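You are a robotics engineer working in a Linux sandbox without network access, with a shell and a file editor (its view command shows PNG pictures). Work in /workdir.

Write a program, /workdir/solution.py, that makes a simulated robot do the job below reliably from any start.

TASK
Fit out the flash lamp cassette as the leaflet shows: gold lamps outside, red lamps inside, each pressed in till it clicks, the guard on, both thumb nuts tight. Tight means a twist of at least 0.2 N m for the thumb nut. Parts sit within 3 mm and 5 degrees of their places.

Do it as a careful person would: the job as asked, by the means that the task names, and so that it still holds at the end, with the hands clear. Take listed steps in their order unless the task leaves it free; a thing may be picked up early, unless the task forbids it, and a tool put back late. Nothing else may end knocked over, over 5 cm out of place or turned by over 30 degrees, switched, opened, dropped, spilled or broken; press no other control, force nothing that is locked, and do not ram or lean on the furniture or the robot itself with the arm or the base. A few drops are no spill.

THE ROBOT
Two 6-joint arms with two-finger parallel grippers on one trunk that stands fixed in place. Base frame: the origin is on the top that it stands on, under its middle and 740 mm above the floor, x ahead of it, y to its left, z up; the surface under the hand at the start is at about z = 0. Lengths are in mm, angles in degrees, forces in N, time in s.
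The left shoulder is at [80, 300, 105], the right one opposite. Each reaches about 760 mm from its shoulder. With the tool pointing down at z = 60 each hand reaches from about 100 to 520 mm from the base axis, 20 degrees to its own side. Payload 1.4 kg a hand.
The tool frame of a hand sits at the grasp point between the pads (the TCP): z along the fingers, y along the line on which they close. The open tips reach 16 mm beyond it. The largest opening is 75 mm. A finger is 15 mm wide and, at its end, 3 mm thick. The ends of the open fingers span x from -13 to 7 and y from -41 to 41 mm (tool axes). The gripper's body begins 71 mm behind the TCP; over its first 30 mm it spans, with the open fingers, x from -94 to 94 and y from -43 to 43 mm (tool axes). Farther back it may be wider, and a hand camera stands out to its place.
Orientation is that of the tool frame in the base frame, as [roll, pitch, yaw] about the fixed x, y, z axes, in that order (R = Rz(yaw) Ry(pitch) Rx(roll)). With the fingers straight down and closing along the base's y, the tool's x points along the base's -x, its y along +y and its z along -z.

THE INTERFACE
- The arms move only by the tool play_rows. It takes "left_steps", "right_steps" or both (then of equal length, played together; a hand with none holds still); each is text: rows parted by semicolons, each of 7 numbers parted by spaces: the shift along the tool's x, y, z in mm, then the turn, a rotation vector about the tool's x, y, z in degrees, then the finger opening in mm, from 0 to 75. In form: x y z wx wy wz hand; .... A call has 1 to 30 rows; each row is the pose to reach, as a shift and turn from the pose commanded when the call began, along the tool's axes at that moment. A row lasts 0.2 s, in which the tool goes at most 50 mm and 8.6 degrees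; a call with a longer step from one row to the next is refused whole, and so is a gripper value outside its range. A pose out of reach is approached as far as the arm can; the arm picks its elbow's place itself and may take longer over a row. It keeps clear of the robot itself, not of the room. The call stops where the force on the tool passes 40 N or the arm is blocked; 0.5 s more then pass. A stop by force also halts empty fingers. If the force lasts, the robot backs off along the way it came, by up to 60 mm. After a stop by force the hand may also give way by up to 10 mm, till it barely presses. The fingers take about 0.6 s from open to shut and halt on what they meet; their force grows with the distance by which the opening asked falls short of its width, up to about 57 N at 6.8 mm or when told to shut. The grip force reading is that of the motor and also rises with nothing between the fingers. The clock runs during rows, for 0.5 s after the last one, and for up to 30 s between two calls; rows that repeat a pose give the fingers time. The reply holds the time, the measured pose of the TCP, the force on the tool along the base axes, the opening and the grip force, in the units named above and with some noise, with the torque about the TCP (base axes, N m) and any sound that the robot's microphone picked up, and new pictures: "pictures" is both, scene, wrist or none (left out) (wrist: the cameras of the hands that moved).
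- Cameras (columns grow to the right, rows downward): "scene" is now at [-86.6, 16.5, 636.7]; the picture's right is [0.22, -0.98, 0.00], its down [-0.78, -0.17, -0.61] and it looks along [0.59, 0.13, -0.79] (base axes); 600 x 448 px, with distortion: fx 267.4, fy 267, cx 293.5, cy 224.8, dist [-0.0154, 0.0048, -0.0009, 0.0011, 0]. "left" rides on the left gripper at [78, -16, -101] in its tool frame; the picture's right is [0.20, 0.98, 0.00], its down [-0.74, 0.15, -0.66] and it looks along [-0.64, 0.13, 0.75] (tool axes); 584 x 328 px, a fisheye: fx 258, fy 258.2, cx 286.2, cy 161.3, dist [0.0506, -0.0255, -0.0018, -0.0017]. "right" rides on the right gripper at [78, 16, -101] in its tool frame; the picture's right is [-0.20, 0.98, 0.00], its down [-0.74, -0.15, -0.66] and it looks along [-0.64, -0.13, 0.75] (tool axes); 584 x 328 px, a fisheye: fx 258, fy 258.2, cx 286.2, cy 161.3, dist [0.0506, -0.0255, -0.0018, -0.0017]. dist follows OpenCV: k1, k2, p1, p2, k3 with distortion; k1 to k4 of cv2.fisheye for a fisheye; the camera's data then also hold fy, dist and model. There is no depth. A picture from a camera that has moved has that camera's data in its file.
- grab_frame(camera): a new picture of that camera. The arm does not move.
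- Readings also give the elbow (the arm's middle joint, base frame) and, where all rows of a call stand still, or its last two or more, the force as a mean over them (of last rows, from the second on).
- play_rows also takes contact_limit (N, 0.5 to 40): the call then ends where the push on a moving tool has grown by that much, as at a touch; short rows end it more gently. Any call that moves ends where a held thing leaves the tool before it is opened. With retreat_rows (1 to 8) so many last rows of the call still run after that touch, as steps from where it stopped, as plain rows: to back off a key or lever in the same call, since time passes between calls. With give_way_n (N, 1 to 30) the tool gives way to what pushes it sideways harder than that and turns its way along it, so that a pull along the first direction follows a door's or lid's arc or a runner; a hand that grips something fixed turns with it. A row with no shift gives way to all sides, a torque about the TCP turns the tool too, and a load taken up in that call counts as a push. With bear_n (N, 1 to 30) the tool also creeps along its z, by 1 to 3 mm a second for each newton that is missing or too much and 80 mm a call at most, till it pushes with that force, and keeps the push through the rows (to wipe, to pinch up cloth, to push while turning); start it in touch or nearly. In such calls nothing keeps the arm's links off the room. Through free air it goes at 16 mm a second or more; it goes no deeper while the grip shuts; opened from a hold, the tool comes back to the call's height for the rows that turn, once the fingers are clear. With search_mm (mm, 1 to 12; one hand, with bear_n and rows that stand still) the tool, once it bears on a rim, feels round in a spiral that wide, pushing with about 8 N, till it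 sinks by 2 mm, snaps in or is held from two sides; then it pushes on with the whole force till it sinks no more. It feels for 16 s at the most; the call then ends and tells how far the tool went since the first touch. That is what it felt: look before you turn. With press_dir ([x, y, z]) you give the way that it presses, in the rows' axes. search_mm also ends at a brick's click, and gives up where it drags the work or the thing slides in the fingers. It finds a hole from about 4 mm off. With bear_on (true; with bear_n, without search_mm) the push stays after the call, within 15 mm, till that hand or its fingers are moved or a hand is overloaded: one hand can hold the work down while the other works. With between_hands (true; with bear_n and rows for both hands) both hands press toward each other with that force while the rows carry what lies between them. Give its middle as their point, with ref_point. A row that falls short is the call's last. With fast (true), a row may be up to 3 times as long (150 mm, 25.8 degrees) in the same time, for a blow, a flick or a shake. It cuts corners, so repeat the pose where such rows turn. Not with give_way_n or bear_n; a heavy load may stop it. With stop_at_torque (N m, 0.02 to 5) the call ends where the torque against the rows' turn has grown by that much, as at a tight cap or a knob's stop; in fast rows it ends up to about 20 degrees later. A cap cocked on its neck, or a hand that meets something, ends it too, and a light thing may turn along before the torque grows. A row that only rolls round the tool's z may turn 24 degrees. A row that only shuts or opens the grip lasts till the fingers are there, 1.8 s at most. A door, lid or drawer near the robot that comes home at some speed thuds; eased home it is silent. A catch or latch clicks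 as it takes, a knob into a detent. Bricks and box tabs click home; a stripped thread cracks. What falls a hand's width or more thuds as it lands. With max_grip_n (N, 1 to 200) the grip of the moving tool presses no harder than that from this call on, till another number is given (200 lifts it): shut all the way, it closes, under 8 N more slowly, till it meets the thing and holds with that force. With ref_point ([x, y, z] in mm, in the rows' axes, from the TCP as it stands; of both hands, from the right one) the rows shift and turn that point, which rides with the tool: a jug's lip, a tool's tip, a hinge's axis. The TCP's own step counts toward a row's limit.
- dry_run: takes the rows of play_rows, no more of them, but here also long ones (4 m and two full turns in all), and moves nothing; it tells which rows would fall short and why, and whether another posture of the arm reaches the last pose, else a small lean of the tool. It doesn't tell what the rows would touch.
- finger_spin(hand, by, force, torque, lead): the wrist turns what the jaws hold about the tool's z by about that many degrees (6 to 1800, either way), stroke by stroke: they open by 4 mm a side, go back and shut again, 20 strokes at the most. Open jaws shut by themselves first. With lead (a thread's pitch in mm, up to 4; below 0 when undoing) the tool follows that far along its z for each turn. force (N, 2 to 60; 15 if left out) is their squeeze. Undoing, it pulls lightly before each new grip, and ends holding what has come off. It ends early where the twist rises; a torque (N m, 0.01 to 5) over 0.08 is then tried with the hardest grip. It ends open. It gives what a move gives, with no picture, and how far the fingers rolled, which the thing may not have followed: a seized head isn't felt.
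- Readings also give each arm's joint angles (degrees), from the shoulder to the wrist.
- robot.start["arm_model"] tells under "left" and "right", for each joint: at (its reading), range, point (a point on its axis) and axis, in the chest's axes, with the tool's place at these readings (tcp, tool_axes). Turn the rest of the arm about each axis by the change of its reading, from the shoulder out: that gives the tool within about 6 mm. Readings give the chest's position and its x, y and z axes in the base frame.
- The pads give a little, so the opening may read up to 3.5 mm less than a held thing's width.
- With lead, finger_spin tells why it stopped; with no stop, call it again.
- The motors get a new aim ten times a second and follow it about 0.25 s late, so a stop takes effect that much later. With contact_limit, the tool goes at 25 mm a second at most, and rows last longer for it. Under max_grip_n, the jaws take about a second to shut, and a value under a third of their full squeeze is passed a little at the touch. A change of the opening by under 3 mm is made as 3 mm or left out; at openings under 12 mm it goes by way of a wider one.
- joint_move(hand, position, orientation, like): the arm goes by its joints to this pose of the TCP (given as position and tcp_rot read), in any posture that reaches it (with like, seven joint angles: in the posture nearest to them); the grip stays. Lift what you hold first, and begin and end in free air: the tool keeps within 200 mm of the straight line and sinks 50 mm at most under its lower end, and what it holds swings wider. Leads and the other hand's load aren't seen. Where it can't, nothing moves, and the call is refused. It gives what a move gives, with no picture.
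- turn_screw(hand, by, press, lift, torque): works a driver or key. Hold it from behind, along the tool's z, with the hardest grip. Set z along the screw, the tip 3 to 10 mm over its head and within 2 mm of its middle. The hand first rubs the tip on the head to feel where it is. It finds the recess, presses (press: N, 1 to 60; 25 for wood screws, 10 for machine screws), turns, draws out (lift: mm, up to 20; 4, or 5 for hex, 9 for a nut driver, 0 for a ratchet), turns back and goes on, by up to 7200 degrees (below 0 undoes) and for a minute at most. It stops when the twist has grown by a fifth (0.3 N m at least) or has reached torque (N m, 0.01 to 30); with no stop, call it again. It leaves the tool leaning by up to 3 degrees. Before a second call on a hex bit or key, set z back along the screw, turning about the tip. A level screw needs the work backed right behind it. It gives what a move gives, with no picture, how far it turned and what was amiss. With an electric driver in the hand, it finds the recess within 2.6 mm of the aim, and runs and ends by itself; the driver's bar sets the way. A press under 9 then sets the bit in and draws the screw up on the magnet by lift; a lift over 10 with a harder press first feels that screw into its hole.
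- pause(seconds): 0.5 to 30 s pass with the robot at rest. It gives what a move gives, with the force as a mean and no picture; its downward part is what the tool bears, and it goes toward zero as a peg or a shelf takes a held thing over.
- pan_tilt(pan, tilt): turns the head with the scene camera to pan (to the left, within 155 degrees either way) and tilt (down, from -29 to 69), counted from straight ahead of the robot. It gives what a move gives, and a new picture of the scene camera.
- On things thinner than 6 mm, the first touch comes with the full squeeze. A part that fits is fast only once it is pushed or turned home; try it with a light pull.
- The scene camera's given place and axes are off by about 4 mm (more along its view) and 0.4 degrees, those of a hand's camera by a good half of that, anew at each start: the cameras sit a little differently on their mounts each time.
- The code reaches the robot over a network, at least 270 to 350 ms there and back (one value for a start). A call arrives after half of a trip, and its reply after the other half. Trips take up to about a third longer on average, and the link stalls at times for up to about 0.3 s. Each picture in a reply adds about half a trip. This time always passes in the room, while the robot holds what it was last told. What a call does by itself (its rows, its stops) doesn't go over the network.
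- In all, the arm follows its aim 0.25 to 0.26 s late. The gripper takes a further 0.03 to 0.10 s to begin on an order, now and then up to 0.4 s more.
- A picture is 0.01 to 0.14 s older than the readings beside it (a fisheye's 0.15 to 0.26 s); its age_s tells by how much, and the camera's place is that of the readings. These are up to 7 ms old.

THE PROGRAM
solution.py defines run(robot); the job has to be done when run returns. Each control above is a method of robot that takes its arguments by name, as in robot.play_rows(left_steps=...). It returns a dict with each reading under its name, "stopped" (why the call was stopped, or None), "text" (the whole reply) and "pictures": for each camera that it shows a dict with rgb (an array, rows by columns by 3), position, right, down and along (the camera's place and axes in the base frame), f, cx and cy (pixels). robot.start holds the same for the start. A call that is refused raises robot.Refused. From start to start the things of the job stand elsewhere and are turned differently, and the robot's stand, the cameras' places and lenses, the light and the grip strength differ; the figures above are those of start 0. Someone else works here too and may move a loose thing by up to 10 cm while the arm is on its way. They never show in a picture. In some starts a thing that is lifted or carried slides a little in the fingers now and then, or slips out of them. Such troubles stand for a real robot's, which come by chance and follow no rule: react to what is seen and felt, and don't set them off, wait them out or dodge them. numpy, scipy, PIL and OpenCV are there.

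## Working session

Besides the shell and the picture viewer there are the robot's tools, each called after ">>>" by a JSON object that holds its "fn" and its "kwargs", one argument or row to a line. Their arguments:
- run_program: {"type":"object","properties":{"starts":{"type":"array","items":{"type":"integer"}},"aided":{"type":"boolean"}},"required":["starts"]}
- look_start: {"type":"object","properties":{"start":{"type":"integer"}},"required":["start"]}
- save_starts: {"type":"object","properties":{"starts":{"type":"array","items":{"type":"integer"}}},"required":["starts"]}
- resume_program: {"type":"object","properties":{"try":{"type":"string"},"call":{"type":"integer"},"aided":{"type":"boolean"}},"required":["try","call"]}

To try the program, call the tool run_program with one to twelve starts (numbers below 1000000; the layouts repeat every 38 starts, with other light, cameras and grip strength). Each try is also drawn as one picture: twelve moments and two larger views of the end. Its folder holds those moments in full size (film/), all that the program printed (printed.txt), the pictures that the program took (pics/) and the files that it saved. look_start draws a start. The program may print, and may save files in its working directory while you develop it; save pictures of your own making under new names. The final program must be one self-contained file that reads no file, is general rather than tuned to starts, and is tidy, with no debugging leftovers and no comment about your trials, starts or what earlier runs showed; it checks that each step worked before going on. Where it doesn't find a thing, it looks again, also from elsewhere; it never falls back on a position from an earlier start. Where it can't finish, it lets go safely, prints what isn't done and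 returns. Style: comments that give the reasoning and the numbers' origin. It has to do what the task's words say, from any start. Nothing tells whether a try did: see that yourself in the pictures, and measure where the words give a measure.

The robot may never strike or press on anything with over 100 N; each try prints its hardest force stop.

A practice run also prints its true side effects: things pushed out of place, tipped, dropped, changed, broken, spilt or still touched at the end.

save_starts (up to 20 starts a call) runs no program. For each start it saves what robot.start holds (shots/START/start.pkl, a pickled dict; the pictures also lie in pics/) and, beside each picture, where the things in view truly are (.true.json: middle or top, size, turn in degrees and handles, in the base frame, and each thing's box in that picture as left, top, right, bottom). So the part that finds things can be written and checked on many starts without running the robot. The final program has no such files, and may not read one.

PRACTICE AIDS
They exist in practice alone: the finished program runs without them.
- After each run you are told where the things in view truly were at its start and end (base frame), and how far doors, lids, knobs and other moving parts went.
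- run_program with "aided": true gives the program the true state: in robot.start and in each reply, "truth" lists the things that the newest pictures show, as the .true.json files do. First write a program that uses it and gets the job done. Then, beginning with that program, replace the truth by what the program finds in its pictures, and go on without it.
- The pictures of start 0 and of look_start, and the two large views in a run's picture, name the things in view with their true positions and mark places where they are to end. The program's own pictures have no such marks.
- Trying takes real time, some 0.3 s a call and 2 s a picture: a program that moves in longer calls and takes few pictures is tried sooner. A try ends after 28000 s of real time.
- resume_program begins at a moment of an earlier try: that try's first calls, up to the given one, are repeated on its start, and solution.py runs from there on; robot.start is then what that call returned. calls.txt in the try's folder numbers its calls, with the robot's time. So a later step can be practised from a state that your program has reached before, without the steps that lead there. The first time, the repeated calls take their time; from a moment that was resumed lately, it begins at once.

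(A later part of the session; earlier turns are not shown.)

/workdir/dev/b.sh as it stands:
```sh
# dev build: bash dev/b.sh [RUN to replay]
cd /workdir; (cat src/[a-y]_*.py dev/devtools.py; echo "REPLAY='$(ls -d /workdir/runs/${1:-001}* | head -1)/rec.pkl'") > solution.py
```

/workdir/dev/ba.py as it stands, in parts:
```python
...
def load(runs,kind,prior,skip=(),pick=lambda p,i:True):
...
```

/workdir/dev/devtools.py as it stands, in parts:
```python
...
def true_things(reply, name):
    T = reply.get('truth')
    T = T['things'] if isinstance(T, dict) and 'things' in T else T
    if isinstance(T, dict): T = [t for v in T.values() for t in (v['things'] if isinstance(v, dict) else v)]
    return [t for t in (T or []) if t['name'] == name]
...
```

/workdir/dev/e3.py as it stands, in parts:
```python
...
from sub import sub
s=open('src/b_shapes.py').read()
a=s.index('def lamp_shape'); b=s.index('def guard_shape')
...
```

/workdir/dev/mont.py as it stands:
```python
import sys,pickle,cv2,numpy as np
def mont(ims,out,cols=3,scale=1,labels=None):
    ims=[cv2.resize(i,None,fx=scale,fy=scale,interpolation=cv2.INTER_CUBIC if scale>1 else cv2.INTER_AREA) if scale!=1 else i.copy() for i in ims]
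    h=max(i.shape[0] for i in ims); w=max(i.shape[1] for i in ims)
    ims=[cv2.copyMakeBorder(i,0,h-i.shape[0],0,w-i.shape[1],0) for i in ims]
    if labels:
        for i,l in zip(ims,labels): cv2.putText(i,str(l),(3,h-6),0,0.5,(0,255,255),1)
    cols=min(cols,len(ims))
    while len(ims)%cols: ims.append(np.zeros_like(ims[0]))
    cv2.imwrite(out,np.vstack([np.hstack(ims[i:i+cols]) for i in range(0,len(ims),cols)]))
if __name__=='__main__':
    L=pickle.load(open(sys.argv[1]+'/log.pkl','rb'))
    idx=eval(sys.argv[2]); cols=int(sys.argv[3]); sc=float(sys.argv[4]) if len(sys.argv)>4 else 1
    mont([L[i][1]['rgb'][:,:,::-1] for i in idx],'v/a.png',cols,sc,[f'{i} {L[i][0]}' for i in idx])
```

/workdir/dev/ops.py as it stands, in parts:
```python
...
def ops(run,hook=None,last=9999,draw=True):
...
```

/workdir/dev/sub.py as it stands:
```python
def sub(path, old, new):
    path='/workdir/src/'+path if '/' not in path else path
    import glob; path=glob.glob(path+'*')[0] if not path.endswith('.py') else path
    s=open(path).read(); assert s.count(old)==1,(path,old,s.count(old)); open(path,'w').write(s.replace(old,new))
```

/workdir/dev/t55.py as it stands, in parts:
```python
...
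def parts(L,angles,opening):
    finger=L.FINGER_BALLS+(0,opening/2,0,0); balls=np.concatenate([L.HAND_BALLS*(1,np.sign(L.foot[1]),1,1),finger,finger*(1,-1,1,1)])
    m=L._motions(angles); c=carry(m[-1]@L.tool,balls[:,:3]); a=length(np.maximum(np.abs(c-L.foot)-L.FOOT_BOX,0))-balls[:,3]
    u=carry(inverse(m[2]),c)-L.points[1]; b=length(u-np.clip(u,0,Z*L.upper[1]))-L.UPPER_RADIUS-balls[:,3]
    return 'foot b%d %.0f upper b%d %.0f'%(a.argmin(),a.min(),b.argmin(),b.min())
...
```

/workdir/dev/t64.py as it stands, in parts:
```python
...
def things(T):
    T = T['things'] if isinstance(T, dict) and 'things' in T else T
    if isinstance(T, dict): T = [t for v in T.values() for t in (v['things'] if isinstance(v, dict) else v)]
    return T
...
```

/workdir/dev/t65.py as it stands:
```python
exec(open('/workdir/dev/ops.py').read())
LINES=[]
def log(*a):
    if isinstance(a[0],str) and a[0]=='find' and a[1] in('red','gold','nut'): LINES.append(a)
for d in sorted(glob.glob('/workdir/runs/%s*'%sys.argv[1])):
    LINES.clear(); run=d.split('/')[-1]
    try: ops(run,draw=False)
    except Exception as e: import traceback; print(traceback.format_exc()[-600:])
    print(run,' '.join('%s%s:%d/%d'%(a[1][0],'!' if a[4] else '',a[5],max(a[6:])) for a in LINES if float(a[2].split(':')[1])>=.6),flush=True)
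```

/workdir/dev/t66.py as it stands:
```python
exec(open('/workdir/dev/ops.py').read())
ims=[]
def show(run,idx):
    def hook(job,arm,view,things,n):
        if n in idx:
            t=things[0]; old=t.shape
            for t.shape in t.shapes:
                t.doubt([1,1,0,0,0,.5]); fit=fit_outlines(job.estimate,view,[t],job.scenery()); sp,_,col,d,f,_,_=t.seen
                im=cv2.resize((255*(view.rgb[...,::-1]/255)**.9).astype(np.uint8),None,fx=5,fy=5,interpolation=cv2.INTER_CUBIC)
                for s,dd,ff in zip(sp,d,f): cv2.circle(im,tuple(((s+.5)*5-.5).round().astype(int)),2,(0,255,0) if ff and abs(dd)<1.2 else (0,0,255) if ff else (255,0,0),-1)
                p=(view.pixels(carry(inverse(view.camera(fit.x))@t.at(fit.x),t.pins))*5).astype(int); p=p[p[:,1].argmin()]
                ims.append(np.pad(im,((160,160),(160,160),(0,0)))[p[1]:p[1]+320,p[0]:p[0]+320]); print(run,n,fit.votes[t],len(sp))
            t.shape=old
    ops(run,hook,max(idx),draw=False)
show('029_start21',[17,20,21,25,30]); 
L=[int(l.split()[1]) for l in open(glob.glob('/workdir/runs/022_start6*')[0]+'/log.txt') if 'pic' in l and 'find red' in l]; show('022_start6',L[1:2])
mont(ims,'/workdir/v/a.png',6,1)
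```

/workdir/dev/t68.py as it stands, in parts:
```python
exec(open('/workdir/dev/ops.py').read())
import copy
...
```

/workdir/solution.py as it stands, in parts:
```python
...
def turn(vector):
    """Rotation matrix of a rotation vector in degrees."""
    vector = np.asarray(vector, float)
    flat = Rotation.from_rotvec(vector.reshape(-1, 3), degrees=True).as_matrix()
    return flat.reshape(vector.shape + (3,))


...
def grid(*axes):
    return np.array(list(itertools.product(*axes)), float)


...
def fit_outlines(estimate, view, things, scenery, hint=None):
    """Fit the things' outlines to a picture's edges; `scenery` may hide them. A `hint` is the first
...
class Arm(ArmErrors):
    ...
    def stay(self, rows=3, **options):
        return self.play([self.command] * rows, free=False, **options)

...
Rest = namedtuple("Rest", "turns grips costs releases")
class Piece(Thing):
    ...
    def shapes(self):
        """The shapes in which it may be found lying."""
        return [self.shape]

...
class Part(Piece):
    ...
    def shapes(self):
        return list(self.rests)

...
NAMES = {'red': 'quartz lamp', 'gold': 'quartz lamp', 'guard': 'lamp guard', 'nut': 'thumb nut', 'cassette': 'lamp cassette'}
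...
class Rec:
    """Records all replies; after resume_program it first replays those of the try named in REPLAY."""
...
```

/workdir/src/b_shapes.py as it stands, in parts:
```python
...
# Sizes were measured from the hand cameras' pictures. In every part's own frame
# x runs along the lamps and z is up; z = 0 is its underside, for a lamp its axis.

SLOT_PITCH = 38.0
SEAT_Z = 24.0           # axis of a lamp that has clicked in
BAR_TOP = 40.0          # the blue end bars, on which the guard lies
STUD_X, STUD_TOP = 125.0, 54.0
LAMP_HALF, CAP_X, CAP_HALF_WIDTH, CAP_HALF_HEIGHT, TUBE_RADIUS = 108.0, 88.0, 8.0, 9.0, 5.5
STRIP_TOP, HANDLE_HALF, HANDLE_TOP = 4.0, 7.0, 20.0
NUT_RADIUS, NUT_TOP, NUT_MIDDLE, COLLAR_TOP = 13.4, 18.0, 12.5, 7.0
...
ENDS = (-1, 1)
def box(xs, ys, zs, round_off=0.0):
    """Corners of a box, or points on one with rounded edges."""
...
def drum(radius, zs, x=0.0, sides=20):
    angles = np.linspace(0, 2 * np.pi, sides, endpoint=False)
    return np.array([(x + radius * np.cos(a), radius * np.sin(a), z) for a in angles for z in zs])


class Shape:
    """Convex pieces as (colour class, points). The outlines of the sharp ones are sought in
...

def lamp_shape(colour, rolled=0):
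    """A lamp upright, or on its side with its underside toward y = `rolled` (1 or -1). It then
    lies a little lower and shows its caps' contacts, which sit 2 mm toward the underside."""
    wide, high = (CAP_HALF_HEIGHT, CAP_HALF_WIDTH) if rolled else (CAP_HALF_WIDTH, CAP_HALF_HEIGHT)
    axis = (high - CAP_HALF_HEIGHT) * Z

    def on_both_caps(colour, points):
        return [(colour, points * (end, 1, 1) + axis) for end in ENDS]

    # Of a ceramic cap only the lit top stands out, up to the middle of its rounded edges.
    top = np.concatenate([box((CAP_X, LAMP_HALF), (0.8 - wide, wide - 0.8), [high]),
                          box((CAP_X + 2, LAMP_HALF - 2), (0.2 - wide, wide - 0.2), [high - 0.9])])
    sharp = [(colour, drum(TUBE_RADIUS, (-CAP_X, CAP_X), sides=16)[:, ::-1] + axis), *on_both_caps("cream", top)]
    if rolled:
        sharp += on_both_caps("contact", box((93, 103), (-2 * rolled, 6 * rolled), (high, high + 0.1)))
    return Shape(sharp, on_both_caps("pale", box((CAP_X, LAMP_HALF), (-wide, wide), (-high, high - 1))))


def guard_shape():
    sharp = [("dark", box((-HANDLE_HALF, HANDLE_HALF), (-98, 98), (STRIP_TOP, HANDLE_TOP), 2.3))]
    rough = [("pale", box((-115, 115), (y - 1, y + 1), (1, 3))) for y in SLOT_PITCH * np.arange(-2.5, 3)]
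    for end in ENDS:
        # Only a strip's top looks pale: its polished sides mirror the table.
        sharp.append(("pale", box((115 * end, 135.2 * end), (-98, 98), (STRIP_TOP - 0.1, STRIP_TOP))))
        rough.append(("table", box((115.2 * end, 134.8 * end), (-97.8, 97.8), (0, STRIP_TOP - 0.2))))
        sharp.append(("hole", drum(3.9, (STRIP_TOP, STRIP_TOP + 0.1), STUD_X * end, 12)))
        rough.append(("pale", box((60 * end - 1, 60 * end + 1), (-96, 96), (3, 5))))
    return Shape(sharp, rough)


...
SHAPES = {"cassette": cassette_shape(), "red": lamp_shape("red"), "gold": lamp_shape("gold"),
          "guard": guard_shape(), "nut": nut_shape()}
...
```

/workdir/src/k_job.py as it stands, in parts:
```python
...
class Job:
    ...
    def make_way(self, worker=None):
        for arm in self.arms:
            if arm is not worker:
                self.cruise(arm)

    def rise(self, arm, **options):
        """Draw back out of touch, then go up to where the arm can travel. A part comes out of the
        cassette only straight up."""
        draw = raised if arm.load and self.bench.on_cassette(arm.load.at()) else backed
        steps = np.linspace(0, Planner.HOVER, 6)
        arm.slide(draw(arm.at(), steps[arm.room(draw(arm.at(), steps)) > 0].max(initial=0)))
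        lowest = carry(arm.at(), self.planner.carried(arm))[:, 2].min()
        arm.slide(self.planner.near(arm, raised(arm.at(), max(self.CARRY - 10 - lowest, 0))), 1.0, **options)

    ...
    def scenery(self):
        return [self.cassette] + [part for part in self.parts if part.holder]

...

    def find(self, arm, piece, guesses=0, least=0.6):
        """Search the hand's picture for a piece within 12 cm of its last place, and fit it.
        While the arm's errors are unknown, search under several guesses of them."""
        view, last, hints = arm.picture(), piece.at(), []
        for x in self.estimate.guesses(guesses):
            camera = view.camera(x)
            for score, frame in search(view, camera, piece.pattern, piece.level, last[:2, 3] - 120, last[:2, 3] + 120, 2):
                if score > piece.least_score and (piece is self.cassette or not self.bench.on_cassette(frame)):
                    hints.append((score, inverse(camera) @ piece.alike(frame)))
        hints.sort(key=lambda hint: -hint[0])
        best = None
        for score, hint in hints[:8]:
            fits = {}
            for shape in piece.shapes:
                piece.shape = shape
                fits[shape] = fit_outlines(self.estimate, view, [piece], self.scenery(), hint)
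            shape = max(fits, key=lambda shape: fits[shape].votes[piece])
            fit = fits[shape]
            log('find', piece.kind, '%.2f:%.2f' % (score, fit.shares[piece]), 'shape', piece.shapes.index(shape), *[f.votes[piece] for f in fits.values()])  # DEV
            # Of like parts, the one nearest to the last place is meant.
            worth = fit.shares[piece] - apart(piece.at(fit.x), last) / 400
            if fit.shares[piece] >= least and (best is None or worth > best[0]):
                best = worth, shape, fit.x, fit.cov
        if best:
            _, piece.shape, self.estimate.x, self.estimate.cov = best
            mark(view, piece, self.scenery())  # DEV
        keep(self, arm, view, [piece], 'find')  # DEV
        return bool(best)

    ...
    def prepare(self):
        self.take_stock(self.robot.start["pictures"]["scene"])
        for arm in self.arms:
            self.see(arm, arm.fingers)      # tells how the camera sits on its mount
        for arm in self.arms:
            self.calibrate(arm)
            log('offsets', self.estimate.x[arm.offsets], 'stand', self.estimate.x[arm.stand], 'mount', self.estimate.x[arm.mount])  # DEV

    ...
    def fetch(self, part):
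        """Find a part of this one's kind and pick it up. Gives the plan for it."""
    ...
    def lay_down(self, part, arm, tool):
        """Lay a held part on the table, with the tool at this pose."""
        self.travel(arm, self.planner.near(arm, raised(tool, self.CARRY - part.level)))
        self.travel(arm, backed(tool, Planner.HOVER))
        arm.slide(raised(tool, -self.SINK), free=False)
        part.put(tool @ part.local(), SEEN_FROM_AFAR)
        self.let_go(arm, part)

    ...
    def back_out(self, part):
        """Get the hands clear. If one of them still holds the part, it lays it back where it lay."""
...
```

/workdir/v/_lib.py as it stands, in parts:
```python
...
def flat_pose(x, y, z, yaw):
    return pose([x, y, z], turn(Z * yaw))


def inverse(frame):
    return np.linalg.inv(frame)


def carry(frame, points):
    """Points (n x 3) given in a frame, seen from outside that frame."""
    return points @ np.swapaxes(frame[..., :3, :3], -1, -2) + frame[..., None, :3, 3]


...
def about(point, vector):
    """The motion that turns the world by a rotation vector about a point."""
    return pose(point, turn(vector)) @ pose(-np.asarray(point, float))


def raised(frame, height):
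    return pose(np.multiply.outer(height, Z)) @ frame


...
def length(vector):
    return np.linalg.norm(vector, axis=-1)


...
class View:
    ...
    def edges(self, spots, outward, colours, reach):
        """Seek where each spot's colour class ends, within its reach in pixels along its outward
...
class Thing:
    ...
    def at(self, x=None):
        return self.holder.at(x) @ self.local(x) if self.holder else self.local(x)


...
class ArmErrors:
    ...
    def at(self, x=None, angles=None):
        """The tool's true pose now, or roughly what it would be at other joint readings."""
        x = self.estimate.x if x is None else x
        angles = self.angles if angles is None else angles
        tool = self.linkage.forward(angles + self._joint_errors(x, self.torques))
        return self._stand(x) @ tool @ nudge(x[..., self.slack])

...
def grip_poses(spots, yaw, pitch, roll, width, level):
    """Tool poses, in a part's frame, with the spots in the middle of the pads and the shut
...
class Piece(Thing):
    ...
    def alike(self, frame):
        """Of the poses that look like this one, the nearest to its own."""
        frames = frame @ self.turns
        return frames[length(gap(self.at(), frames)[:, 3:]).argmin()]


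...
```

```bash
cd /workdir && cat dev/t59.py dev/lib.py dev/km.py dev/ba.py | head -220; ls runs | tr '\n' ' '
```

```text
# per lamp: estimate error at the last hover of the first try (x toward the far end), and number of tries
import glob,re,sys,numpy as np
np.set_printoptions(precision=1,suppress=True,linewidth=200)
num=lambda s:np.array([float(x) for x in s.split()])
R=[]
for run in sys.argv[1:]:
  for d in sorted(glob.glob('/workdir/runs/%s*'%run)):
    for blk in open(d+'/log.txt').read().split('\nPLAN ')[1:]:
        h=blk.split('\n')[0]
        if h[:2] not in('re','go') or '\nover' not in blk: continue
        g=[float(x) for x in re.findall(r": (-?[\d.]+)",h)]; rows=[]; last=None
        for l in blk.split('\n'):
            m=re.search(r'(?:red|gold) in cass \[(.*?)\] tilt (\d+) err \[(.*?)\]',l)
            if m: last=(num(m[1]),num(m[3]))
            if l.startswith('over') and last: b=[num(x) for x in re.findall(r'\[([^\]]*)\]',l)]; rows.append((*last,*b))
        if not rows: continue
        s=np.sign(sum((t+e)[0]*o[0] for t,e,a,o,hh in rows)); k=next((i for i,r in enumerate(rows) if r[2][2]<0),None)
        if k is None: continue
        t,e,a,o,hh=rows[k-1]; n=sum(r[2][2]<0 for r in rows)
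        R.append((h.split()[1][0],*g,s*e[0],s*e[1],e[2],s*t[0],hh[0],n,d[-11:],rows[k][3][2],rows[k][3][5]))
for side in 'lr':
    for p in (5,10,15,20,25,30):
        v=[r for r in R if r[0]==side and r[1]==p]
        if v: a=np.array([r[4:10] for r in v]); print(side,p,len(v),'err',a[:,:3].mean(0),a[:,:3].std(0),'true x',a[:,3].mean().round(1),a[:,3].std().round(1),'hand x %.1f %.1f'%(a[:,4].mean(),a[:,4].std()),'tries',np.bincount(a[:,5].astype(int))[1:])
for r in R:
    if r[9]>1: print(r[0],np.array(r[1:9]),r[9:])
a=np.array([r[4:9] for r in R]); print(np.corrcoef(a.T).round(2))
import glob,pickle,json,sys,time
sys.path.insert(0,'/workdir/dev')
_src=''.join(open(f).read() for f in sorted(glob.glob('/workdir/src/[a-y]_*.py')))
open('/workdir/v/_lib.py','w').write(_src)
exec(compile(_src,'/workdir/v/_lib.py','exec'))
from mont import mont
np.set_printoptions(precision=2,suppress=True,linewidth=220)
def shot(s): return pickle.load(open(f'/workdir/shots/{s}/start.pkl','rb'))
def truth(s):
    t={}
    for c in ['scene','left','right']:
        for th in json.load(open(f'/workdir/shots/{s}/pics/000_{c}.true.json'))['things']: t[(th['name'],tuple(th['centre']))]=th
    return list(t.values())
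def given(p): return pose(p['position'],Rotation.from_matrix(np.array([p['right'],p['down'],p['along']]).T).as_matrix())
exec(open('/workdir/dev/draw.py').read())
import sys,cv2
sys.path.insert(0,'/workdir/dev')
from mont import mont
idx=eval(sys.argv[2]); cols=int(sys.argv[3]) if len(sys.argv)>3 else 3; sc=float(sys.argv[4]) if len(sys.argv)>4 else .5
import glob
d=sorted(glob.glob('/workdir/runs/'+sys.argv[1]+'*'))[0]
mont([i for i in (cv2.imread(d+'/k%03d.jpg'%i) for i in idx) if i is not None],'/workdir/v/a.png',cols,sc)
# bundle adjustment of part sizes over saved close-ups
exec(open('/workdir/dev/lib.py').read())
from scipy.spatial import cKDTree
class T0:
    def __init__(s,kind,shape,frame): s.kind,s.shape,s.frame=kind,shape,frame
    def at(s,x=None): return s.frame
def mkview(p):
    v=View.__new__(View); pic=p['pic']; v.rgb=pic['rgb'].astype(np.float32); v.focal=np.array([pic['f'],pic['fy']]); v.middle=np.array([pic['cx'],pic['cy']]); v.dist=pic['dist']; v.fisheye=True
    v.usable=p['usable'].astype(np.float32); v.table=p['table']; v.classes=v._classes(cv2.GaussianBlur(v.rgb,(0,0),.6)*TABLE_RGB/v.table); v.camera=lambda x:np.eye(4); v.classes={k:c.astype(np.float32) for k,c in v.classes.items() if k in('blue','gold','red','cream','dark')}; return v
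def dense(v,shape,frame):
    eye=inverse(frame)[:3,3]; pts,out,piece=shape.outline(eye,.5/258); out=out*(length(pts-eye)/258)[:,None]
    sp=v.pixels(carry(frame,pts)); al=unit(v.pixels(carry(frame,pts+np.cross(unit(pts-eye),out)))-sp); ac=v.pixels(carry(frame,pts+out))-sp
    return sp,unit(ac-al*(ac*al).sum(1,keepdims=True))
def resid(v,shape,frame,tg,ac0):
    sp,ac=dense(v,shape,frame); i=cKDTree(np.c_[sp,4*ac]).query(np.c_[tg,4*ac0])[1]; return ((sp[i]-tg)*ac[i]).sum(1)
def adjust(items,make,p0,names,sig,iters=5,first_reach=3):
    """items: dict(v, things=[T0], kind index, prior 6); make(p)->Shape"""
    p=np.array(p0,float); sig=np.array(sig,float)
    for it in range(iters):
        shp=make(p); var=[make(p+.2*np.eye(len(p))[j]) for j in range(len(p))]
        H=np.diag(1/sig**2); g=(p-p0)/sig**2; back=[]; stats=[]
        for I in items:
            v,t=I['v'],I['t']; t.shape=shp
            pts,spots,ac,col=visible_outline(v,t,I['others'],None)
            if len(pts)<8: continue
            d,f=v.edges(spots,ac,col,np.full(len(pts),float(first_reach if it<2 else 2))); tg=(spots+ac*d[:,None])[f]; a0=ac[f]
            t.seen=(spots,ac,col,d,f,pts,(f&(abs(d)<1.2)).mean())
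            if f.sum()<8: continue
            r=resid(v,shp,t.frame,tg,a0); w=1/(.4*np.sqrt(max(len(r)/60,1)*(1+(r/.7)**2)))
            sp=v.pixels(carry(t.frame@nudge(.01*np.eye(7,6,-1)),pts[f])); Jp=((sp[1:]-sp[0])*a0).sum(2).T/.01*w[:,None]
            Jd=np.clip(np.stack([(resid(v,s,t.frame,tg,a0)-r)/.2 for s in var],1),-4,4)*w[:,None]
            A=Jp.T@Jp+np.diag(1/np.array(I['prior'])**2); b=Jp.T@(r*w)+gap(I['f0'],t.frame)/np.array(I['prior'])**2; B=Jp.T@Jd; Ai=np.linalg.inv(A)
            H+=Jd.T@Jd-B.T@Ai@B; g+=Jd.T@(r*w)-B.T@Ai@b; back.append((t,Ai,b,B)); stats.append((t.seen[-1],np.median(abs(r))))
        dp=-np.linalg.solve(H,g)*(it>0); p+=dp
        for t,Ai,b,B in back: t.frame=t.frame@nudge(-Ai@(b+B@dp))
        print(it,'share %.3f med %.3f'%tuple(np.mean(stats,0)),flush=True)
    print(*['%s %.2f±%.2f'%z for z in zip(names,p,np.sqrt(np.diag(np.linalg.inv(H))))],sep='  ')
    return p
def load(runs,kind,prior,skip=(),pick=lambda p,i:True):
    items=[]
    for run in runs:
        d=glob.glob(f'/workdir/runs/{run}*/pics.pkl')[0]
        for i,p in enumerate(pickle.load(open(d,'rb'))):
            if not p or not p['pic'] or (run,i) in skip or not pick(p,i): continue
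            ts=[T0(k,SHAPES[k],inverse(r)) for k,r in p['rel']]; v=None
            for t in ts:
                if t.kind in kind: v=v or mkview(p); items.append(dict(v=v,t=t,others=[o for o in ts if o is not t],prior=prior,f0=t.frame.copy(),id=(run,i),tag=p['tag']))
    return items
003_start0 004_start14 004_start30 004_start48 004_start6 005_start2 006_start2 007_start2 008_start2 009_start2 010_start2 011_start2 012_start2 013_start2 014_start2 015_start2 016_start2 017_start0 017_start2 018_start2 018_start40 019_start0 019_start2 020_start0 020_start1 020_start3 020_start4 020_start5 020_start6 021_start0 022_start0 022_start1 022_start3 022_start4 022_start5 022_start6 023_start10 023_start11 023_start12 023_start13 023_start14 023_start15 023_start16 023_start17 023_start18 023_start7 023_start8 023_start9 024_start10 024_start18 025_start21 026_start10 026_start16 026_start18 026_start20 026_start21 026_start28 026_start37 026_start7 027_start21 028_start21 029_start10 029_start18 029_start20 029_start21 029_start37 029_start7 030_start2 
```

```bash
cd /workdir && cat dev/ops.py; cat shots/2/pics/000_scene.true.json | python3 -c "
import json,sys
for t in json.load(sys.stdin)['things']: print(t)"; ls dev/t5*.py; head -c 1500 dev/t58.py; echo; head -c 1500 dev/t57.py
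```

```text
# vision-only replay of a try's filter operations with the present src. ops(run, hook, last)
import os; os.makedirs('/workdir/v/rp%d'%(os.getpid()%4 if os.environ.get('PAR') else 0),exist_ok=True); os.chdir('/workdir/v/rp%d'%(os.getpid()%4 if os.environ.get('PAR') else 0))
exec(open('/workdir/dev/lib.py').read()); exec(open('/workdir/dev/devtools.py').read())
def loadall(p):
    f=open(p,'rb'); out=[]
    while True:
        try: out.append(pickle.load(f))
        except EOFError: return out
class Stub:
    def __init__(s,start): s.start=start
    def grab_frame(s,camera): return s.grabs.pop(0)
_keep=keep
def ops(run,hook=None,last=9999,draw=True):
    global keep
    d=glob.glob(f'/workdir/runs/{run}*')[0]; R=loadall(d+'/rec.pkl'); rep={r[1]['time']:r[1] for r in R[::-1] if r[0] in('start','play_rows')}
    rob=Stub(R[0][1]); rob.grabs=[r[1] for r in R if r[0]=='grab_frame']; job=Job(rob); _N[0]=0; log('=====',run)
    things={t.block.start:t for t in [job.cassette,*job.parts,*job.arms[0].fingers,*job.arms[1].fingers]}; arms={a.side:a for a in job.arms}
    def keep(job,arm,view,things,tag=''):
        if hook: hook(job,arm,view,things,_N[0])
        if draw: _keep(job,arm,view,things,tag)
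        else: _N[0]+=1
    def dec(v):
        if isinstance(v,list): return [dec(u) for u in v]
        if isinstance(v,tuple) and isinstance(v[0],str) and v[0]=='tips': return arms[v[1]].tips_height
        if isinstance(v,tuple) and isinstance(v[0],str): return {'thing':things,'arm':arms,'reply':rep}[v[0]][v[1]]
        return v
    for name,a,k in loadall(d+'/ops.pkl'):
        if _N[0]>last: break
        a=[dec(v) for v in a]
        if name=='restore':
            if getattr(job,'_key',None) is None or not np.array_equal(job._key,a[0][1]): job._key,job._before=a[0][1],(job.estimate.x.copy(),job.estimate.cov.copy())
            job.estimate.x,job.estimate.cov=(p.copy() for p in job._before); continue
        cls,m=name.split('.')
        if os.environ.get('OLD'):
            if m=='loosen' and np.array_equal(a[2],[1.2,1.2,1.2,.5,.5,.5]): continue
            if m=='doubt' and a[0].holder: a[1]=a[0].play/3 if np.allclose(a[1][0],1/3) else a[0].play*(0,0,0,0,3,0) if a[1][0]==0 else a[0].play*0
        if cls=='Job': a[0]=job
        if cls=='Filter': a[0]=job.estimate
        if m=='note': a[0].reply=a[1]
        if m=='put' and isinstance(a[-1],ArmErrors): a[1]=inverse(a[-1].at())@a[0].at(); a[2]=a[0].play
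        if m=='put' and len(a)==3 and a[0].kind=='cassette' and job.bench.leaflet is None: job.bench.leaflet=pose()
        getattr(a[0],m)(*a[1:],**k)
    return job
def overlay(view,things,x=None,sc=3):
    im=cv2.resize((255*(view.rgb[:,:,::-1]/255)**.75).astype(np.uint8),None,fx=sc,fy=sc,interpolation=cv2.INTER_CUBIC)
    for t in things:
        xx=t.estimate.x if x is None else x; fr=inverse(view.camera(xx))@t.at(xx); eye=inverse(fr)[:3,3]
        for s in view.pixels(carry(fr,t.shape.outline(eye,2/258)[0])): cv2.circle(im,tuple((((s+.5)*sc-.5)*16).round().astype(int)),12,(0,255,0),-1,cv2.LINE_AA,4)
    return im
{'name': 'lamp cassette', 'centre': [421.0, 67.0, 27.0], 'size': [270.0, 208.0, 54.0], 'yaw': -90.0, 'tilt': 0, 'foot_top_z': [0.0, 54.0], 'box': [264, 142, 386, 231]}
{'name': 'lamp guard', 'centre': [300.0, 484.0, 10.0], 'size': [270.0, 196.0, 20.0], 'yaw': -74.0, 'tilt': 0, 'foot_top_z': [0.0, 20.0], 'box': [95, 162, 216, 224]}
{'name': 'quartz lamp', 'centre': [337.0, -203.0, 9.0], 'size': [216.0, 16.0, 18.0], 'yaw': -89.0, 'tilt': 0, 'foot_top_z': [0.0, 18.0], 'box': [385, 222, 483, 250]}
{'name': 'quartz lamp', 'centre': [189.0, -125.0, 9.0], 'size': [216.0, 16.0, 18.0], 'yaw': 91.0, 'tilt': 0, 'foot_top_z': [0.0, 18.0], 'box': [342, 270, 449, 304]}
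{'name': 'quartz lamp', 'centre': [391.0, -221.0, 9.0], 'size': [216.0, 16.0, 18.0], 'yaw': -87.0, 'tilt': 0, 'foot_top_z': [0.0, 18.0], 'box': [394, 207, 490, 231]}
{'name': 'quartz lamp', 'centre': [558.0, -302.0, 9.0], 'size': [216.0, 16.0, 18.0], 'yaw': 112.0, 'tilt': 0, 'foot_top_z': [0.0, 18.0], 'box': [431, 168, 514, 183]}
{'name': 'quartz lamp', 'centre': [472.0, -220.0, 9.0], 'size': [216.0, 16.0, 18.0], 'yaw': 94.0, 'tilt': 0, 'foot_top_z': [0.0, 18.0], 'box': [397, 183, 487, 204]}
{'name': 'thumb nut', 'centre': [253.0, 172.0, 9.0], 'size': [27.0, 27.0, 18.0], 'yaw': 168.0, 'tilt': 0, 'foot_top_z': [0.0, 18.0], 'box': [262, 225, 274, 236]}
{'name': 'thumb nut', 'centre': [307.0, 264.0, 9.0], 'size': [27.0, 27.0, 18.0], 'yaw': -12.0, 'tilt': 0, 'foot_top_z': [0.0, 18.0], 'box': [234, 198, 244, 209]}
{'name': 'leaflet', 'centre': [703.0, 189.0, 133.0], 'size': [420.0, 193.0, 265.0], 'yaw': -92.0, 'tilt': 0, 'foot_top_z': [0.0, 265.0], 'box': [236, 1, 400, 147]}
{'name': 'terminal block', 'centre': [718.0, -450.0, 12.0], 'size': [52.0, 36.0, 16.0], 'yaw': 91.0, 'tilt': 0, 'foot_top_z': [4.0, 20.0]}
{'name': 'parts bin', 'centre': [719.0, -460.0, 38.0], 'size': [105.0, 182.0, 76.0], 'yaw': -86.0, 'tilt': 0, 'foot_top_z': [0.0, 76.0], 'box': [500, 103, 570, 170]}
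dev/t5.py
dev/t50.py
dev/t51.py
dev/t52.py
dev/t53.py
dev/t54.py
dev/t55.py
dev/t56.py
dev/t57.py
dev/t58.py
dev/t59.py
_m=__name__; __name__='y'; exec(open('/workdir/dev/t56.py').read())
out=unit(S*(1,1,0)); side=np.cross(Z,out); up=unit(E-S); RU=np.stack([np.cross(side,up),side,up],-1); RB=np.stack([out,side,0*out+Z],-1)
def model(nb,nf):
    def dists(p):
        sp=p[:4*nb].reshape(nb,4); fg=p[4*nb:4*(nb+nf)].reshape(nf,4); q=p[4*(nb+nf):]
        pts=np.concatenate([np.broadcast_to(sp[:,:3],(len(W),nb,3))]+[(fg[:,:3]+W[:,None,None]/2*Y)*(1,s,1) for s in (1,-1)],1); rad=np.r_[sp[:,3],fg[:,3],fg[:,3]]
        P=pts@np.swapaxes(T[:,:3,:3],1,2)+T[:,None,:3,3]
        d=[sbox(np.abs(P)-q[:3]),sbox(np.abs((P-S[:,None])@RU-(0,0,132))-q[3:6]),sbox(np.abs(P@RB)-q[6:9])]
        return np.stack(d,-1)-rad[:,None]
    return dists
B=[88,-21,-119,20, 62,-18,-105,20, -55,0,-71,52, -46,0,-167,30]
for sp,fg in ((B,[-5,0,-11,12,-5,16,-63,13]),(B+[88,0,-100,15],[-5,0,-11,12,-15,4,-35,18,-5,16,-63,13]),(B+[88,0,-100,15,-20,0,-90,40],[-5,0,-11,12,-10,3,-28,15,-20,6,-45,20,-5,16,-63,13,-50,16,-63,15])):
    d=model(len(sp)//4,len(fg)//4); p0=np.r_[sp,fg,40,104,68., 30,35,150, 40,50,125]
    f=lambda p:np.r_[d(p).min((1,2)),(p-p0)*0.15]
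    for sc in (10,4,2): r=least_squares(f,p0 if sc==10 else r.x,loss='soft_l1',f_scale=sc,max_nfev=40)
    p=r.x; D=d(p); e=D.min((1,2)); print(p[:-9].reshape(-1,4).round().astype(int).tolist(),p[-9:].round()); print('pct',np.percentile(e[:old],[1,5,25,50,75,95,99]).round(),np.percentile(e[old:],[1,5,25,50,75,95,99]).round())
    k=D.reshape(len(W),-1).argmin(1); print(np.binco
_m=__name__; __name__='y'; exec(open('/workdir/dev/t56.py').read())
def model(nb,nf):
    def dists(p):
        sp=p[:4*nb].reshape(nb,4); fg=p[4*nb:4*(nb+nf)].reshape(nf,4); q=p[4*(nb+nf):]
        pts=np.concatenate([np.broadcast_to(sp[:,:3],(len(W),nb,3))]+[(fg[:,:3]+W[:,None,None]/2*Y)*(1,s,1) for s in (1,-1)],1); rad=np.r_[sp[:,3],fg[:,3],fg[:,3]]
        P=pts@np.swapaxes(T[:,:3,:3],1,2)+T[:,None,:3,3]
        d=[seg(P,S[:,None],E[:,None])-50,sbox(np.abs(P)-(q[0],q[1],q[2]))]
        return np.stack(d,-1)-rad[:,None]
    return dists
B=[88,-21,-119,10, 62,-18,-105,12, -55,0,-71,52, -46,0,-167,30]
for sp,fg in ((B,[-5,0,-11,12,-5,16,-63,13]),(B,[-5,0,-11,12,-15,4,-35,18,-5,16,-63,13]),(B+[-20,0,-90,40],[-5,0,-11,12,-10,3,-28,15,-20,6,-45,20,-5,16,-63,13,-50,16,-63,15])):
    d=model(len(sp)//4,len(fg)//4); p0=np.r_[sp,fg,40,104,68.]
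    f=lambda p:np.r_[d(p).min((1,2)),(p-p0)*0.15]
    for sc in (10,4,2): r=least_squares(f,p0 if sc==10 else r.x,loss='soft_l1',f_scale=sc,max_nfev=40)
    p=r.x; D=d(p); e=D.min((1,2)); print(p[:-3].reshape(-1,4).round().tolist(),p[-3:].round()); print('pct',np.percentile(e[:old],[1,5,25,50,75,95,99]).round(),np.percentile(e[old:],[1,5,25,50,75,95,99]).round())
    k=D.reshape(len(W),-1).argmin(1); print(np.bincount(k,minlength=D[0].size).reshape(-1,2).T)
    print([np.std(e[k==i]).round(1) for i in range(D[0].size) if (k==i).sum()>30])
```

```bash
cd /workdir && python3 - <<'E'
import sys; sys.path.insert(0,'dev')
from sub import sub
sub('b_','''LAMP_HALF, CAP_X, CAP_HALF_WIDTH, CAP_HALF_HEIGHT, TUBE_RADIUS = 108.0, 88.0, 8.0, 9.0, 5.5
''','''LAMP_HALF, CAP_X, CAP_HALF_WIDTH, CAP_HALF_HEIGHT = 108.0, 88.0, 8.0, 9.0
TUBE_RADIUS, TUBE_RISE = 5.5, 2.0      # the tube's axis lies this far above the caps' middle
''')
sub('b_','''x runs along the lamps and z is up; z = 0 is its underside, for a lamp its axis.''','''x runs along the lamps and z is up; z = 0 is its underside, for a lamp its middle.''')
sub('b_','''# axis of a lamp that has clicked in''','''# middle of a lamp that has clicked in''')
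old=open('src/b_shapes.py').read()
a=old.index('def lamp_shape'); b=old.index('def guard_shape')
new='''def lamp_shape(colour, rolled=0):
    """A lamp upright, or on its side with its underside toward y = `rolled` (1 or -1). It then
    lies a little lower and shows its caps' contacts, which sit 2 mm toward the underside."""
    wide, high = (CAP_HALF_HEIGHT, CAP_HALF_WIDTH) if rolled else (CAP_HALF_WIDTH, CAP_HALF_HEIGHT)
    middle = (high - CAP_HALF_HEIGHT) * Z

    def on_both_caps(colour, points):
        return [(colour, points * (end, 1, 1) + middle) for end in ENDS]

    # Of a ceramic cap only the lit top stands out, up to the middle of its rounded edges.
    flat = wide - (0.2 if rolled else 0.8)
    top = np.concatenate([box((CAP_X, LAMP_HALF), (-flat, flat), [high]),
                          box((CAP_X + 2, LAMP_HALF - 2), (0.2 - wide, wide - 0.2), [high - 0.9])])
    tube = drum(TUBE_RADIUS, (-CAP_X, CAP_X), sides=16)[:, ::-1] + tube_axis(rolled)
    sharp = [(colour, tube), *on_both_caps("cream", top)]
    if rolled:
        sharp += on_both_caps("contact", box((93, 103), (-2 * rolled, 6 * rolled), (high, high + 0.1)))
    return Shape(sharp, on_both_caps("pale", box((CAP_X, LAMP_HALF), (-wide, wide), (-high, high - 1))))


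'''
new='''def tube_axis(rolled=0):
    return (CAP_HALF_WIDTH - CAP_HALF_HEIGHT) * Z - rolled * TUBE_RISE * Y if rolled else TUBE_RISE * Z


'''+new
open('src/b_shapes.py','w').write(old[:a]+new+old[b:])
E
cat > dev/t69.py <<'E'
# held-lamp estimate errors in the replay, by tube rise / radius
exec(open('/workdir/dev/ops.py').read())
TUBE_RISE=float(sys.argv[1]); TUBE_RADIUS=float(sys.argv[2])
SHAPES['red'],SHAPES['gold']=lamp_shape('red'),lamp_shape('gold')
R=[]; LINES=[]
def log(*a): LINES.append(' '.join(str(x) for x in a))
def hook(job,arm,view,things,n):
    t=things[-1]
    if t.kind in('red','gold') and t.holder is arm and len(things)>1:
        L=true_things(arm.reply,'quartz lamp'); C=true_things(arm.reply,'lamp cassette')
        if not L or not C: return
        mid=t.at()[:3,3]; u=min(L,key=lambda u:length(np.array(u['centre'])-mid))
        ct=job.cassette.alike(flat_pose(*C[0]['centre'][:2],0,C[0]['yaw'])); ce=job.cassette.at()
        a,b=carry(inverse(ce),mid[None])[0],carry(inverse(ct),np.array([u['centre']]))[0]
        s=np.sign(t.at()[:3,0]@ce[:3,0])
        if 38<b[2]<48: R.append((*((a-b)*(s,s,1)),t.seen[-1],arm.side=='left'))
for run in sys.argv[3:]:
    for d in sorted(glob.glob('/workdir/runs/%s*'%run)):
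        try: ops(d.split('/')[-1],hook,draw=False)
        except Exception as e: print(d,repr(e)[:100])
R=np.array(R)
for s in (0,1): r=R[R[:,4]==s]; print(sys.argv[1:3],'rl'[s],len(r),r[:,:4].mean(0).round(2).tolist(),r[:,:3].std(0).round(2).tolist())
E
(time (PAR=1 python3 dev/t69.py 0 5.5 029_start10 029_start18 029_start37 029_start7 & PAR=1 python3 dev/t69.py 2 5.5 029_start10 029_start18 029_start37 029_start7; wait)) 2>&1 | tail
```

```text
['2', '5.5'] r 30 [-1.05, 0.14, 0.43, 0.87] [0.5, 0.5, 0.51]
['2', '5.5'] l 14 [-0.48, -0.18, 0.62, 0.81] [0.49, 0.42, 0.38]
['0', '5.5'] r 30 [-0.93, -0.42, 0.38, 0.83] [0.56, 0.64, 0.52]
['0', '5.5'] l 14 [-0.38, 0.42, 0.54, 0.78] [0.49, 0.41, 0.37]

real	5m39.492s
user	11m7.909s
sys	0m0.810s
```

```bash
cd /workdir && grep -n "TUBE_RISE\|tube_axis" src/* && python3 - <<'E'
import sys; sys.path.insert(0,'dev')
from sub import sub
sub('h_','''grips = grip_poses(np.outer(-_back, X), 0, _pitch, _roll, width, level)''','''grips = grip_poses(tube_axis() - np.outer(_back, X), 0, _pitch, _roll, width, level)''')
sub('h_','''        axis = (CAP_HALF_WIDTH - CAP_HALF_HEIGHT) * Z
        for side in ENDS:
            grips = grip_poses(axis - np.outer(end * back, X), 90 - 90 * end, pitch, end * side * lean, self.width, self.level)
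            releases = raised(about(axis, -75 * side * X) @ grips, 2)
''','''        for side in ENDS:
            spots = tube_axis(side) - np.outer(end * back, X)
            grips = grip_poses(spots, 90 - 90 * end, pitch, end * side * lean, self.width, self.level)
            releases = raised(about(tube_axis(side), -75 * side * X) @ grips, 4)
''')
sub('c_','''out["contact"], out["bore"] = -out["cream"], -2 * np.log(level + 0.01)''','''out["contact"], out["bore"] = -2 * out["cream"], -2 * np.log(level + 0.01)''')
E
time python3 dev/t66.py
```

```text
src/b_shapes.py:12:TUBE_RADIUS, TUBE_RISE = 5.5, 2.0      # the tube's axis lies this far above the caps' middle
src/b_shapes.py:100:def tube_axis(rolled=0):
src/b_shapes.py:101:    return (CAP_HALF_WIDTH - CAP_HALF_HEIGHT) * Z - rolled * TUBE_RISE * Y if rolled else TUBE_RISE * Z
src/b_shapes.py:117:    tube = drum(TUBE_RADIUS, (-CAP_X, CAP_X), sides=16)[:, ::-1] + tube_axis(rolled)
029_start21 17 92 98
029_start21 17 51 115
029_start21 17 40 118
029_start21 20 83 101
029_start21 20 -3 119
029_start21 20 110 122
029_start21 21 99 129
029_start21 21 9 163
029_start21 21 143 159
029_start21 25 71 99
029_start21 25 104 122
029_start21 25 19 117
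029_start21 30 77 95
029_start21 30 100 116
029_start21 30 24 114
022_start6 17 128 134
022_start6 17 73 161
022_start6 17 61 161
real	0m13.539s
user	0m20.968s
sys	0m0.534s
```

```bash
cd /workdir && sed -i 's/-75 \* side \* X) @ grips, 4)/-75 * side * X) @ grips, 5)/' src/h_parts.py && (PAR=1 timeout 570 python3 dev/t65.py 029 > v/t65a.txt 2>&1 & PAR=1 timeout 570 python3 dev/t65.py 022 > v/t65b.txt 2>&1; wait); cat v/t65a.txt v/t65b.txt
```

```text
029_start10 r:116/73 r:114/71 r:90/49 g:104/63 g:112/67 n:33/17 n:24/15 n:34/27 n:32/25
029_start18 r:120/76 r:72/53 r:110/67 r:78/40 g:116/71 g:100/62 n:32/23 n:30/22 n:32/28 n:23/19 n:32/30
029_start20 r:118/69 r:116/72 r:75/40 r:107/66 r:72/41 r:110/61 r:122/74 g:115/69 g:129/88 g:97/54 n:31/25 n:34/29
029_start21 r:121/72 r:93/52 r!:85/107 r!:75/103 r!:79/96 r!:77/105 r!:79/103 r!:79/102 r!:77/100
029_start37 r:116/72 r:118/98 r:114/69 r:104/57 g:112/67 g:111/66 n:32/25 n:35/25 n:30/21
029_start7 r:116/77 r:101/56 r:113/74 g:106/61 g:97/52 n:34/27 n:30/28 n:32/27
022_start0 r:121/69 r:69/55 r:116/71 r:102/57 g:114/75 g:114/71 n:31/27 n:30/26 n:31/25
022_start1 r:130/79 r:126/75 r:124/76 g:115/69 g:116/71 n:32/26 n!:-2/15 n:33/28
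022_start3 r:131/80 r:118/76 r:115/69 g:102/52 g:110/67 g:127/74 n:33/26 n:31/27 n:32/25 n:33/28
022_start4 r:126/72 r:101/50 r:106/84 r:120/63 g:115/67 g:115/66 n:33/23 n:32/27
022_start5 r:128/80 r:113/91 r:124/75 r:132/74 g:121/76 g:109/93 g:108/67 n:32/28 n:31/27 n:32/26
022_start6 r:110/59 r:106/92 r:130/75 r:126/75 r:122/75 g:126/74 g:108/55 n:35/13 n:33/27
```

```bash
cd /workdir && python3 - <<'E'
import sys; sys.path.insert(0,'dev')
from sub import sub
s=open('src/k_job.py').read()
a=s.index('        for score, hint in hints[:8]:'); b=s.index('            # Of like parts, the one nearest')
s=s[:a]+'''        for _, hint in hints[:8]:
            shape, fit = self.best_shape(view, piece, hint)
'''+s[b:]
s=s.replace('''    def find(self, arm, piece, guesses=0, least=0.6):''','''    def best_shape(self, view, piece, hint):
        """The shape in which a piece fits a picture best, and that fit. Upright is tried first,
        and it takes a close fit and a clear lead to overrule that."""
        best = None
        for shape in piece.shapes:
            piece.shape = shape
            fit = fit_outlines(self.estimate, view, [piece], self.scenery(), hint)
            if best is None or (fit.shares[piece] > 0.8 and fit.votes[piece] > best[1].votes[piece] + 2):
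                best = shape, fit
        log('find', piece.kind, '%.2f' % best[1].shares[piece], 'shape', piece.shapes.index(best[0]), best[1].votes[piece])  # DEV
        return best

    def find(self, arm, piece, guesses=0, least=0.6):''')
s=s.replace("def rise(self, arm, **options):","def rise(self, arm):").replace("max(self.CARRY - 10 - lowest, 0))), 1.0, **options)","max(self.CARRY - 10 - lowest, 0))), 1.0)")
open('src/k_job.py','w').write(s)
E
cat > dev/x10.py <<'E'


_run = run
def run(robot):
    robot = Rec(robot)
    job = Job(robot); job.prepare()
    def topple(part, rests):
        cls, old = part.__class__, part.rests
        part.__class__ = type('T', (cls,), {'upright': False}); part.rests = {**old, **rests}
        plan = job.fetch(part); job.rise(plan.arm); job.lay_down(part, plan.arm, plan.target @ plan.grip)
        part.__class__, part.rests = cls, old
        plan.arm.stay(look=True); log('TOPPLED', part.kind, [(u['centre'], u['tilt']) for u in true_things(plan.arm.reply, NAMES[part.kind])])
    def lamp(part, side):
        back, pitch, lean = grid((30, 42, 54), (0, 10, 20), (24, 30)).T
        grips = grip_poses(tube_axis() - np.outer(back, X), 0, pitch, -side * lean, 11, 9)
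        topple(part, {part.shape: Rest(part.turns, grips, 0 * back, raised(about(tube_axis(), 70 * side * X) @ grips, 0))})
    def nut(part, angle):
        pitch = np.arange(-38., 39, 4); grips = grip_poses(np.tile(12.5 * Z, (len(pitch), 1)), 0, pitch, 0, 25.6, 0)
        topple(part, {part.shape: Rest(part.turns, grips, 0 * pitch, raised(about(12.5 * Z, angle * Y) @ grips, 1.5))})
    def head(part):
        part.fallen = True
        topple(part, {s: r._replace(releases=raised(np.array([about(13.4 * Z, turn(Z * 60 * ((i - 1) % 6)) @ Y * 76) @ g for g in r.grips]), -4)) for i, (s, r) in enumerate(part.rests.items()) if 7 <= i < 13})
    odd = int(robot.start['head pan, tilt'][0] * 10) % 2
    try:
        lamp(job.parts[0], 1); lamp(job.parts[3], -1)
        nut(job.parts[6], 76 if odd else 48)
        if odd: head(job.parts[6])
    except Trouble as t: log('TOPPLING FAILED', t); job.back_out(job.parts[0])
    for part in job.parts: part.fallen = False
    for part in job.parts:
        job.fit(part); log('DONE', part.name)
    job.make_way()
E
timeout 500 python3 dev/fake2.py 2>&1 | tail -12; bash dev/b.sh 022 && cat dev/x10.py >> solution.py; python3 - <<'E'
import pickle
for s in (19,22,23,24,25,26): print(s,int(pickle.load(open(f'/workdir/shots/{s}/start.pkl','rb'))['head pan, tilt'][0]*10)%2)
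E
```

```text
26 ok calls 222 time 674 pics 86 clear (1, 322) room (5, 3.1) cpu 2
27 ok calls 261 time 773 pics 97 clear (-3, 147) room (3, 3.1) cpu 6
28 ok calls 260 time 772 pics 97 clear (-11, 205) room (4, 3.1) cpu 7
29 ok calls 238 time 720 pics 94 clear (-9, 268) room (4, 3.1) cpu 3
30 ok calls 236 time 711 pics 93 clear (-43, 392) room (4, 3.1) cpu 3
31 ok calls 222 time 670 pics 86 clear (-3, 206) room (2, 3.1) cpu 2
32 ok calls 232 time 693 pics 91 clear (-2, 318) room (4, 3.1) cpu 2
33 ok calls 222 time 674 pics 86 clear (-6, 323) room (2, 285.70000000000005) cpu 3
34 ok calls 248 time 732 pics 99 clear (8, 313) room (5, 32.3) cpu 4
35 ok calls 222 time 672 pics 86 clear (10, 28) room (6, 21.5) cpu 3
36 ok calls 223 time 677 pics 86 clear (-3, 320) room (4, 3.1) cpu 3
37 ok calls 222 time 671 pics 86 clear (8, 530) room (2, 3.1) cpu 3
19 1
22 0
23 0
24 0
25 1
26 1
```

```bash
cd /workdir && grep -c "def best_shape" solution.py && tail -5 solution.py && python3 -m py_compile solution.py && echo compiled
```

```text
1
    except Trouble as t: log('TOPPLING FAILED', t); job.back_out(job.parts[0])
    for part in job.parts: part.fallen = False
    for part in job.parts:
        job.fit(part); log('DONE', part.name)
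    job.make_way()
compiled
```

>>> {"fn": "run_program", "kwargs": {
  "starts": [19,22],
  "aided": true
}}

```text
start 19: the program ran to its end; ended at 1235 s after 436 calls; force stops 0; side effects: none; picture: runs/031_start19/film.png
truly, at the start (base frame, mm): lamp cassette middle [390.0, 200.0, 27.0], turned -90.0 degrees; lamp guard middle [373.0, 559.0, 10.0], turned 105.0 degrees; quartz lamp middle [343.0, -102.0, 9.0], turned 94.0 degrees; quartz lamp middle [102.0, 152.0, 9.0], turned 162.0 degrees; quartz lamp middle [246.0, -118.0, 9.0], turned -77.0 degrees; quartz lamp middle [522.0, -99.0, 9.0], turned 94.0 degrees; quartz lamp middle [436.0, -180.0, 9.0], turned -113.0 degrees; thumb nut middle [106.0, 467.0, 9.0], turned 89.0 degrees; thumb nut middle [522.0, 369.0, 9.0], turned 64.0 degrees; terminal block middle [666.0, -358.0, 12.0], turned 98.0 degrees; leaflet middle [707.0, 150.0, 133.0], turned -91.0 degrees; terminal block middle [718.0, -350.0, 12.0], turned 91.0 degrees; parts bin middle [719.0, -360.0, 38.0], turned -86.0 degrees; terminal block middle [770.0, -366.0, 12.0], turned 97.0 degrees
truly, at the end (base frame, mm): lamp cassette middle [390.0, 200.0, 27.0], turned -90.0 degrees; lamp guard middle [390.0, 199.0, 50.0], turned 90.0 degrees; quartz lamp middle [466.0, 200.0, 24.0], turned 90.0 degrees; quartz lamp middle [390.0, 200.0, 24.0], turned 90.0 degrees; quartz lamp middle [428.0, 200.0, 24.0], turned -90.0 degrees; quartz lamp middle [352.0, 200.0, 24.0], turned 90.0 degrees; quartz lamp middle [314.0, 200.0, 24.0], turned -90.0 degrees; thumb nut middle [390.0, 75.0, 53.0], turned 113.0 degrees; thumb nut middle [390.0, 325.0, 53.0], turned -144.0 degrees

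start 22: the program ran to its end; ended at 1126 s after 381 calls; force stops 0; side effects: none; picture: runs/031_start22/film.png
truly, at the start (base frame, mm): lamp cassette middle [317.0, 67.0, 27.0], turned -175.0 degrees; lamp guard middle [390.0, 425.0, 10.0], turned -5.0 degrees; quartz lamp middle [254.0, -154.0, 9.0], turned 174.0 degrees; quartz lamp middle [209.0, -300.0, 9.0], turned 77.0 degrees; quartz lamp middle [398.0, -277.0, 9.0], turned -88.0 degrees; quartz lamp middle [456.0, -290.0, 9.0], turned -78.0 degrees; quartz lamp middle [608.0, -358.0, 9.0], turned -142.0 degrees; thumb nut middle [333.0, 259.0, 9.0], turned -173.0 degrees; thumb nut middle [505.0, 114.0, 9.0], turned -40.0 degrees; leaflet middle [666.0, 68.0, 133.0], turned -90.0 degrees; terminal block middle [666.0, 559.0, 12.0], turned 95.0 degrees; terminal block middle [666.0, -558.0, 12.0], turned 98.0 degrees; terminal block middle [718.0, -550.0, 12.0], turned 91.0 degrees; terminal block middle [719.0, 565.0, 12.0], turned 92.0 degrees; parts bin middle [719.0, -560.0, 38.0], turned -86.0 degrees; parts bin middle [719.0, 560.0, 38.0], turned -86.0 degrees
truly, at the end (base frame, mm): lamp cassette middle [317.0, 67.0, 27.0], turned -175.0 degrees; lamp guard middle [318.0, 67.0, 50.0], turned -175.0 degrees; quartz lamp middle [324.0, -9.0, 24.0], turned -175.0 degrees; quartz lamp middle [317.0, 67.0, 24.0], turned 5.0 degrees; quartz lamp middle [321.0, 29.0, 24.0], turned -175.0 degrees; quartz lamp middle [314.0, 104.0, 24.0], turned 5.0 degrees; quartz lamp middle [311.0, 142.0, 24.0], turned -175.0 degrees; thumb nut middle [193.0, 56.0, 53.0], turned -81.0 degrees; thumb nut middle [442.0, 77.0, 53.0], turned 60.0 degrees
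```

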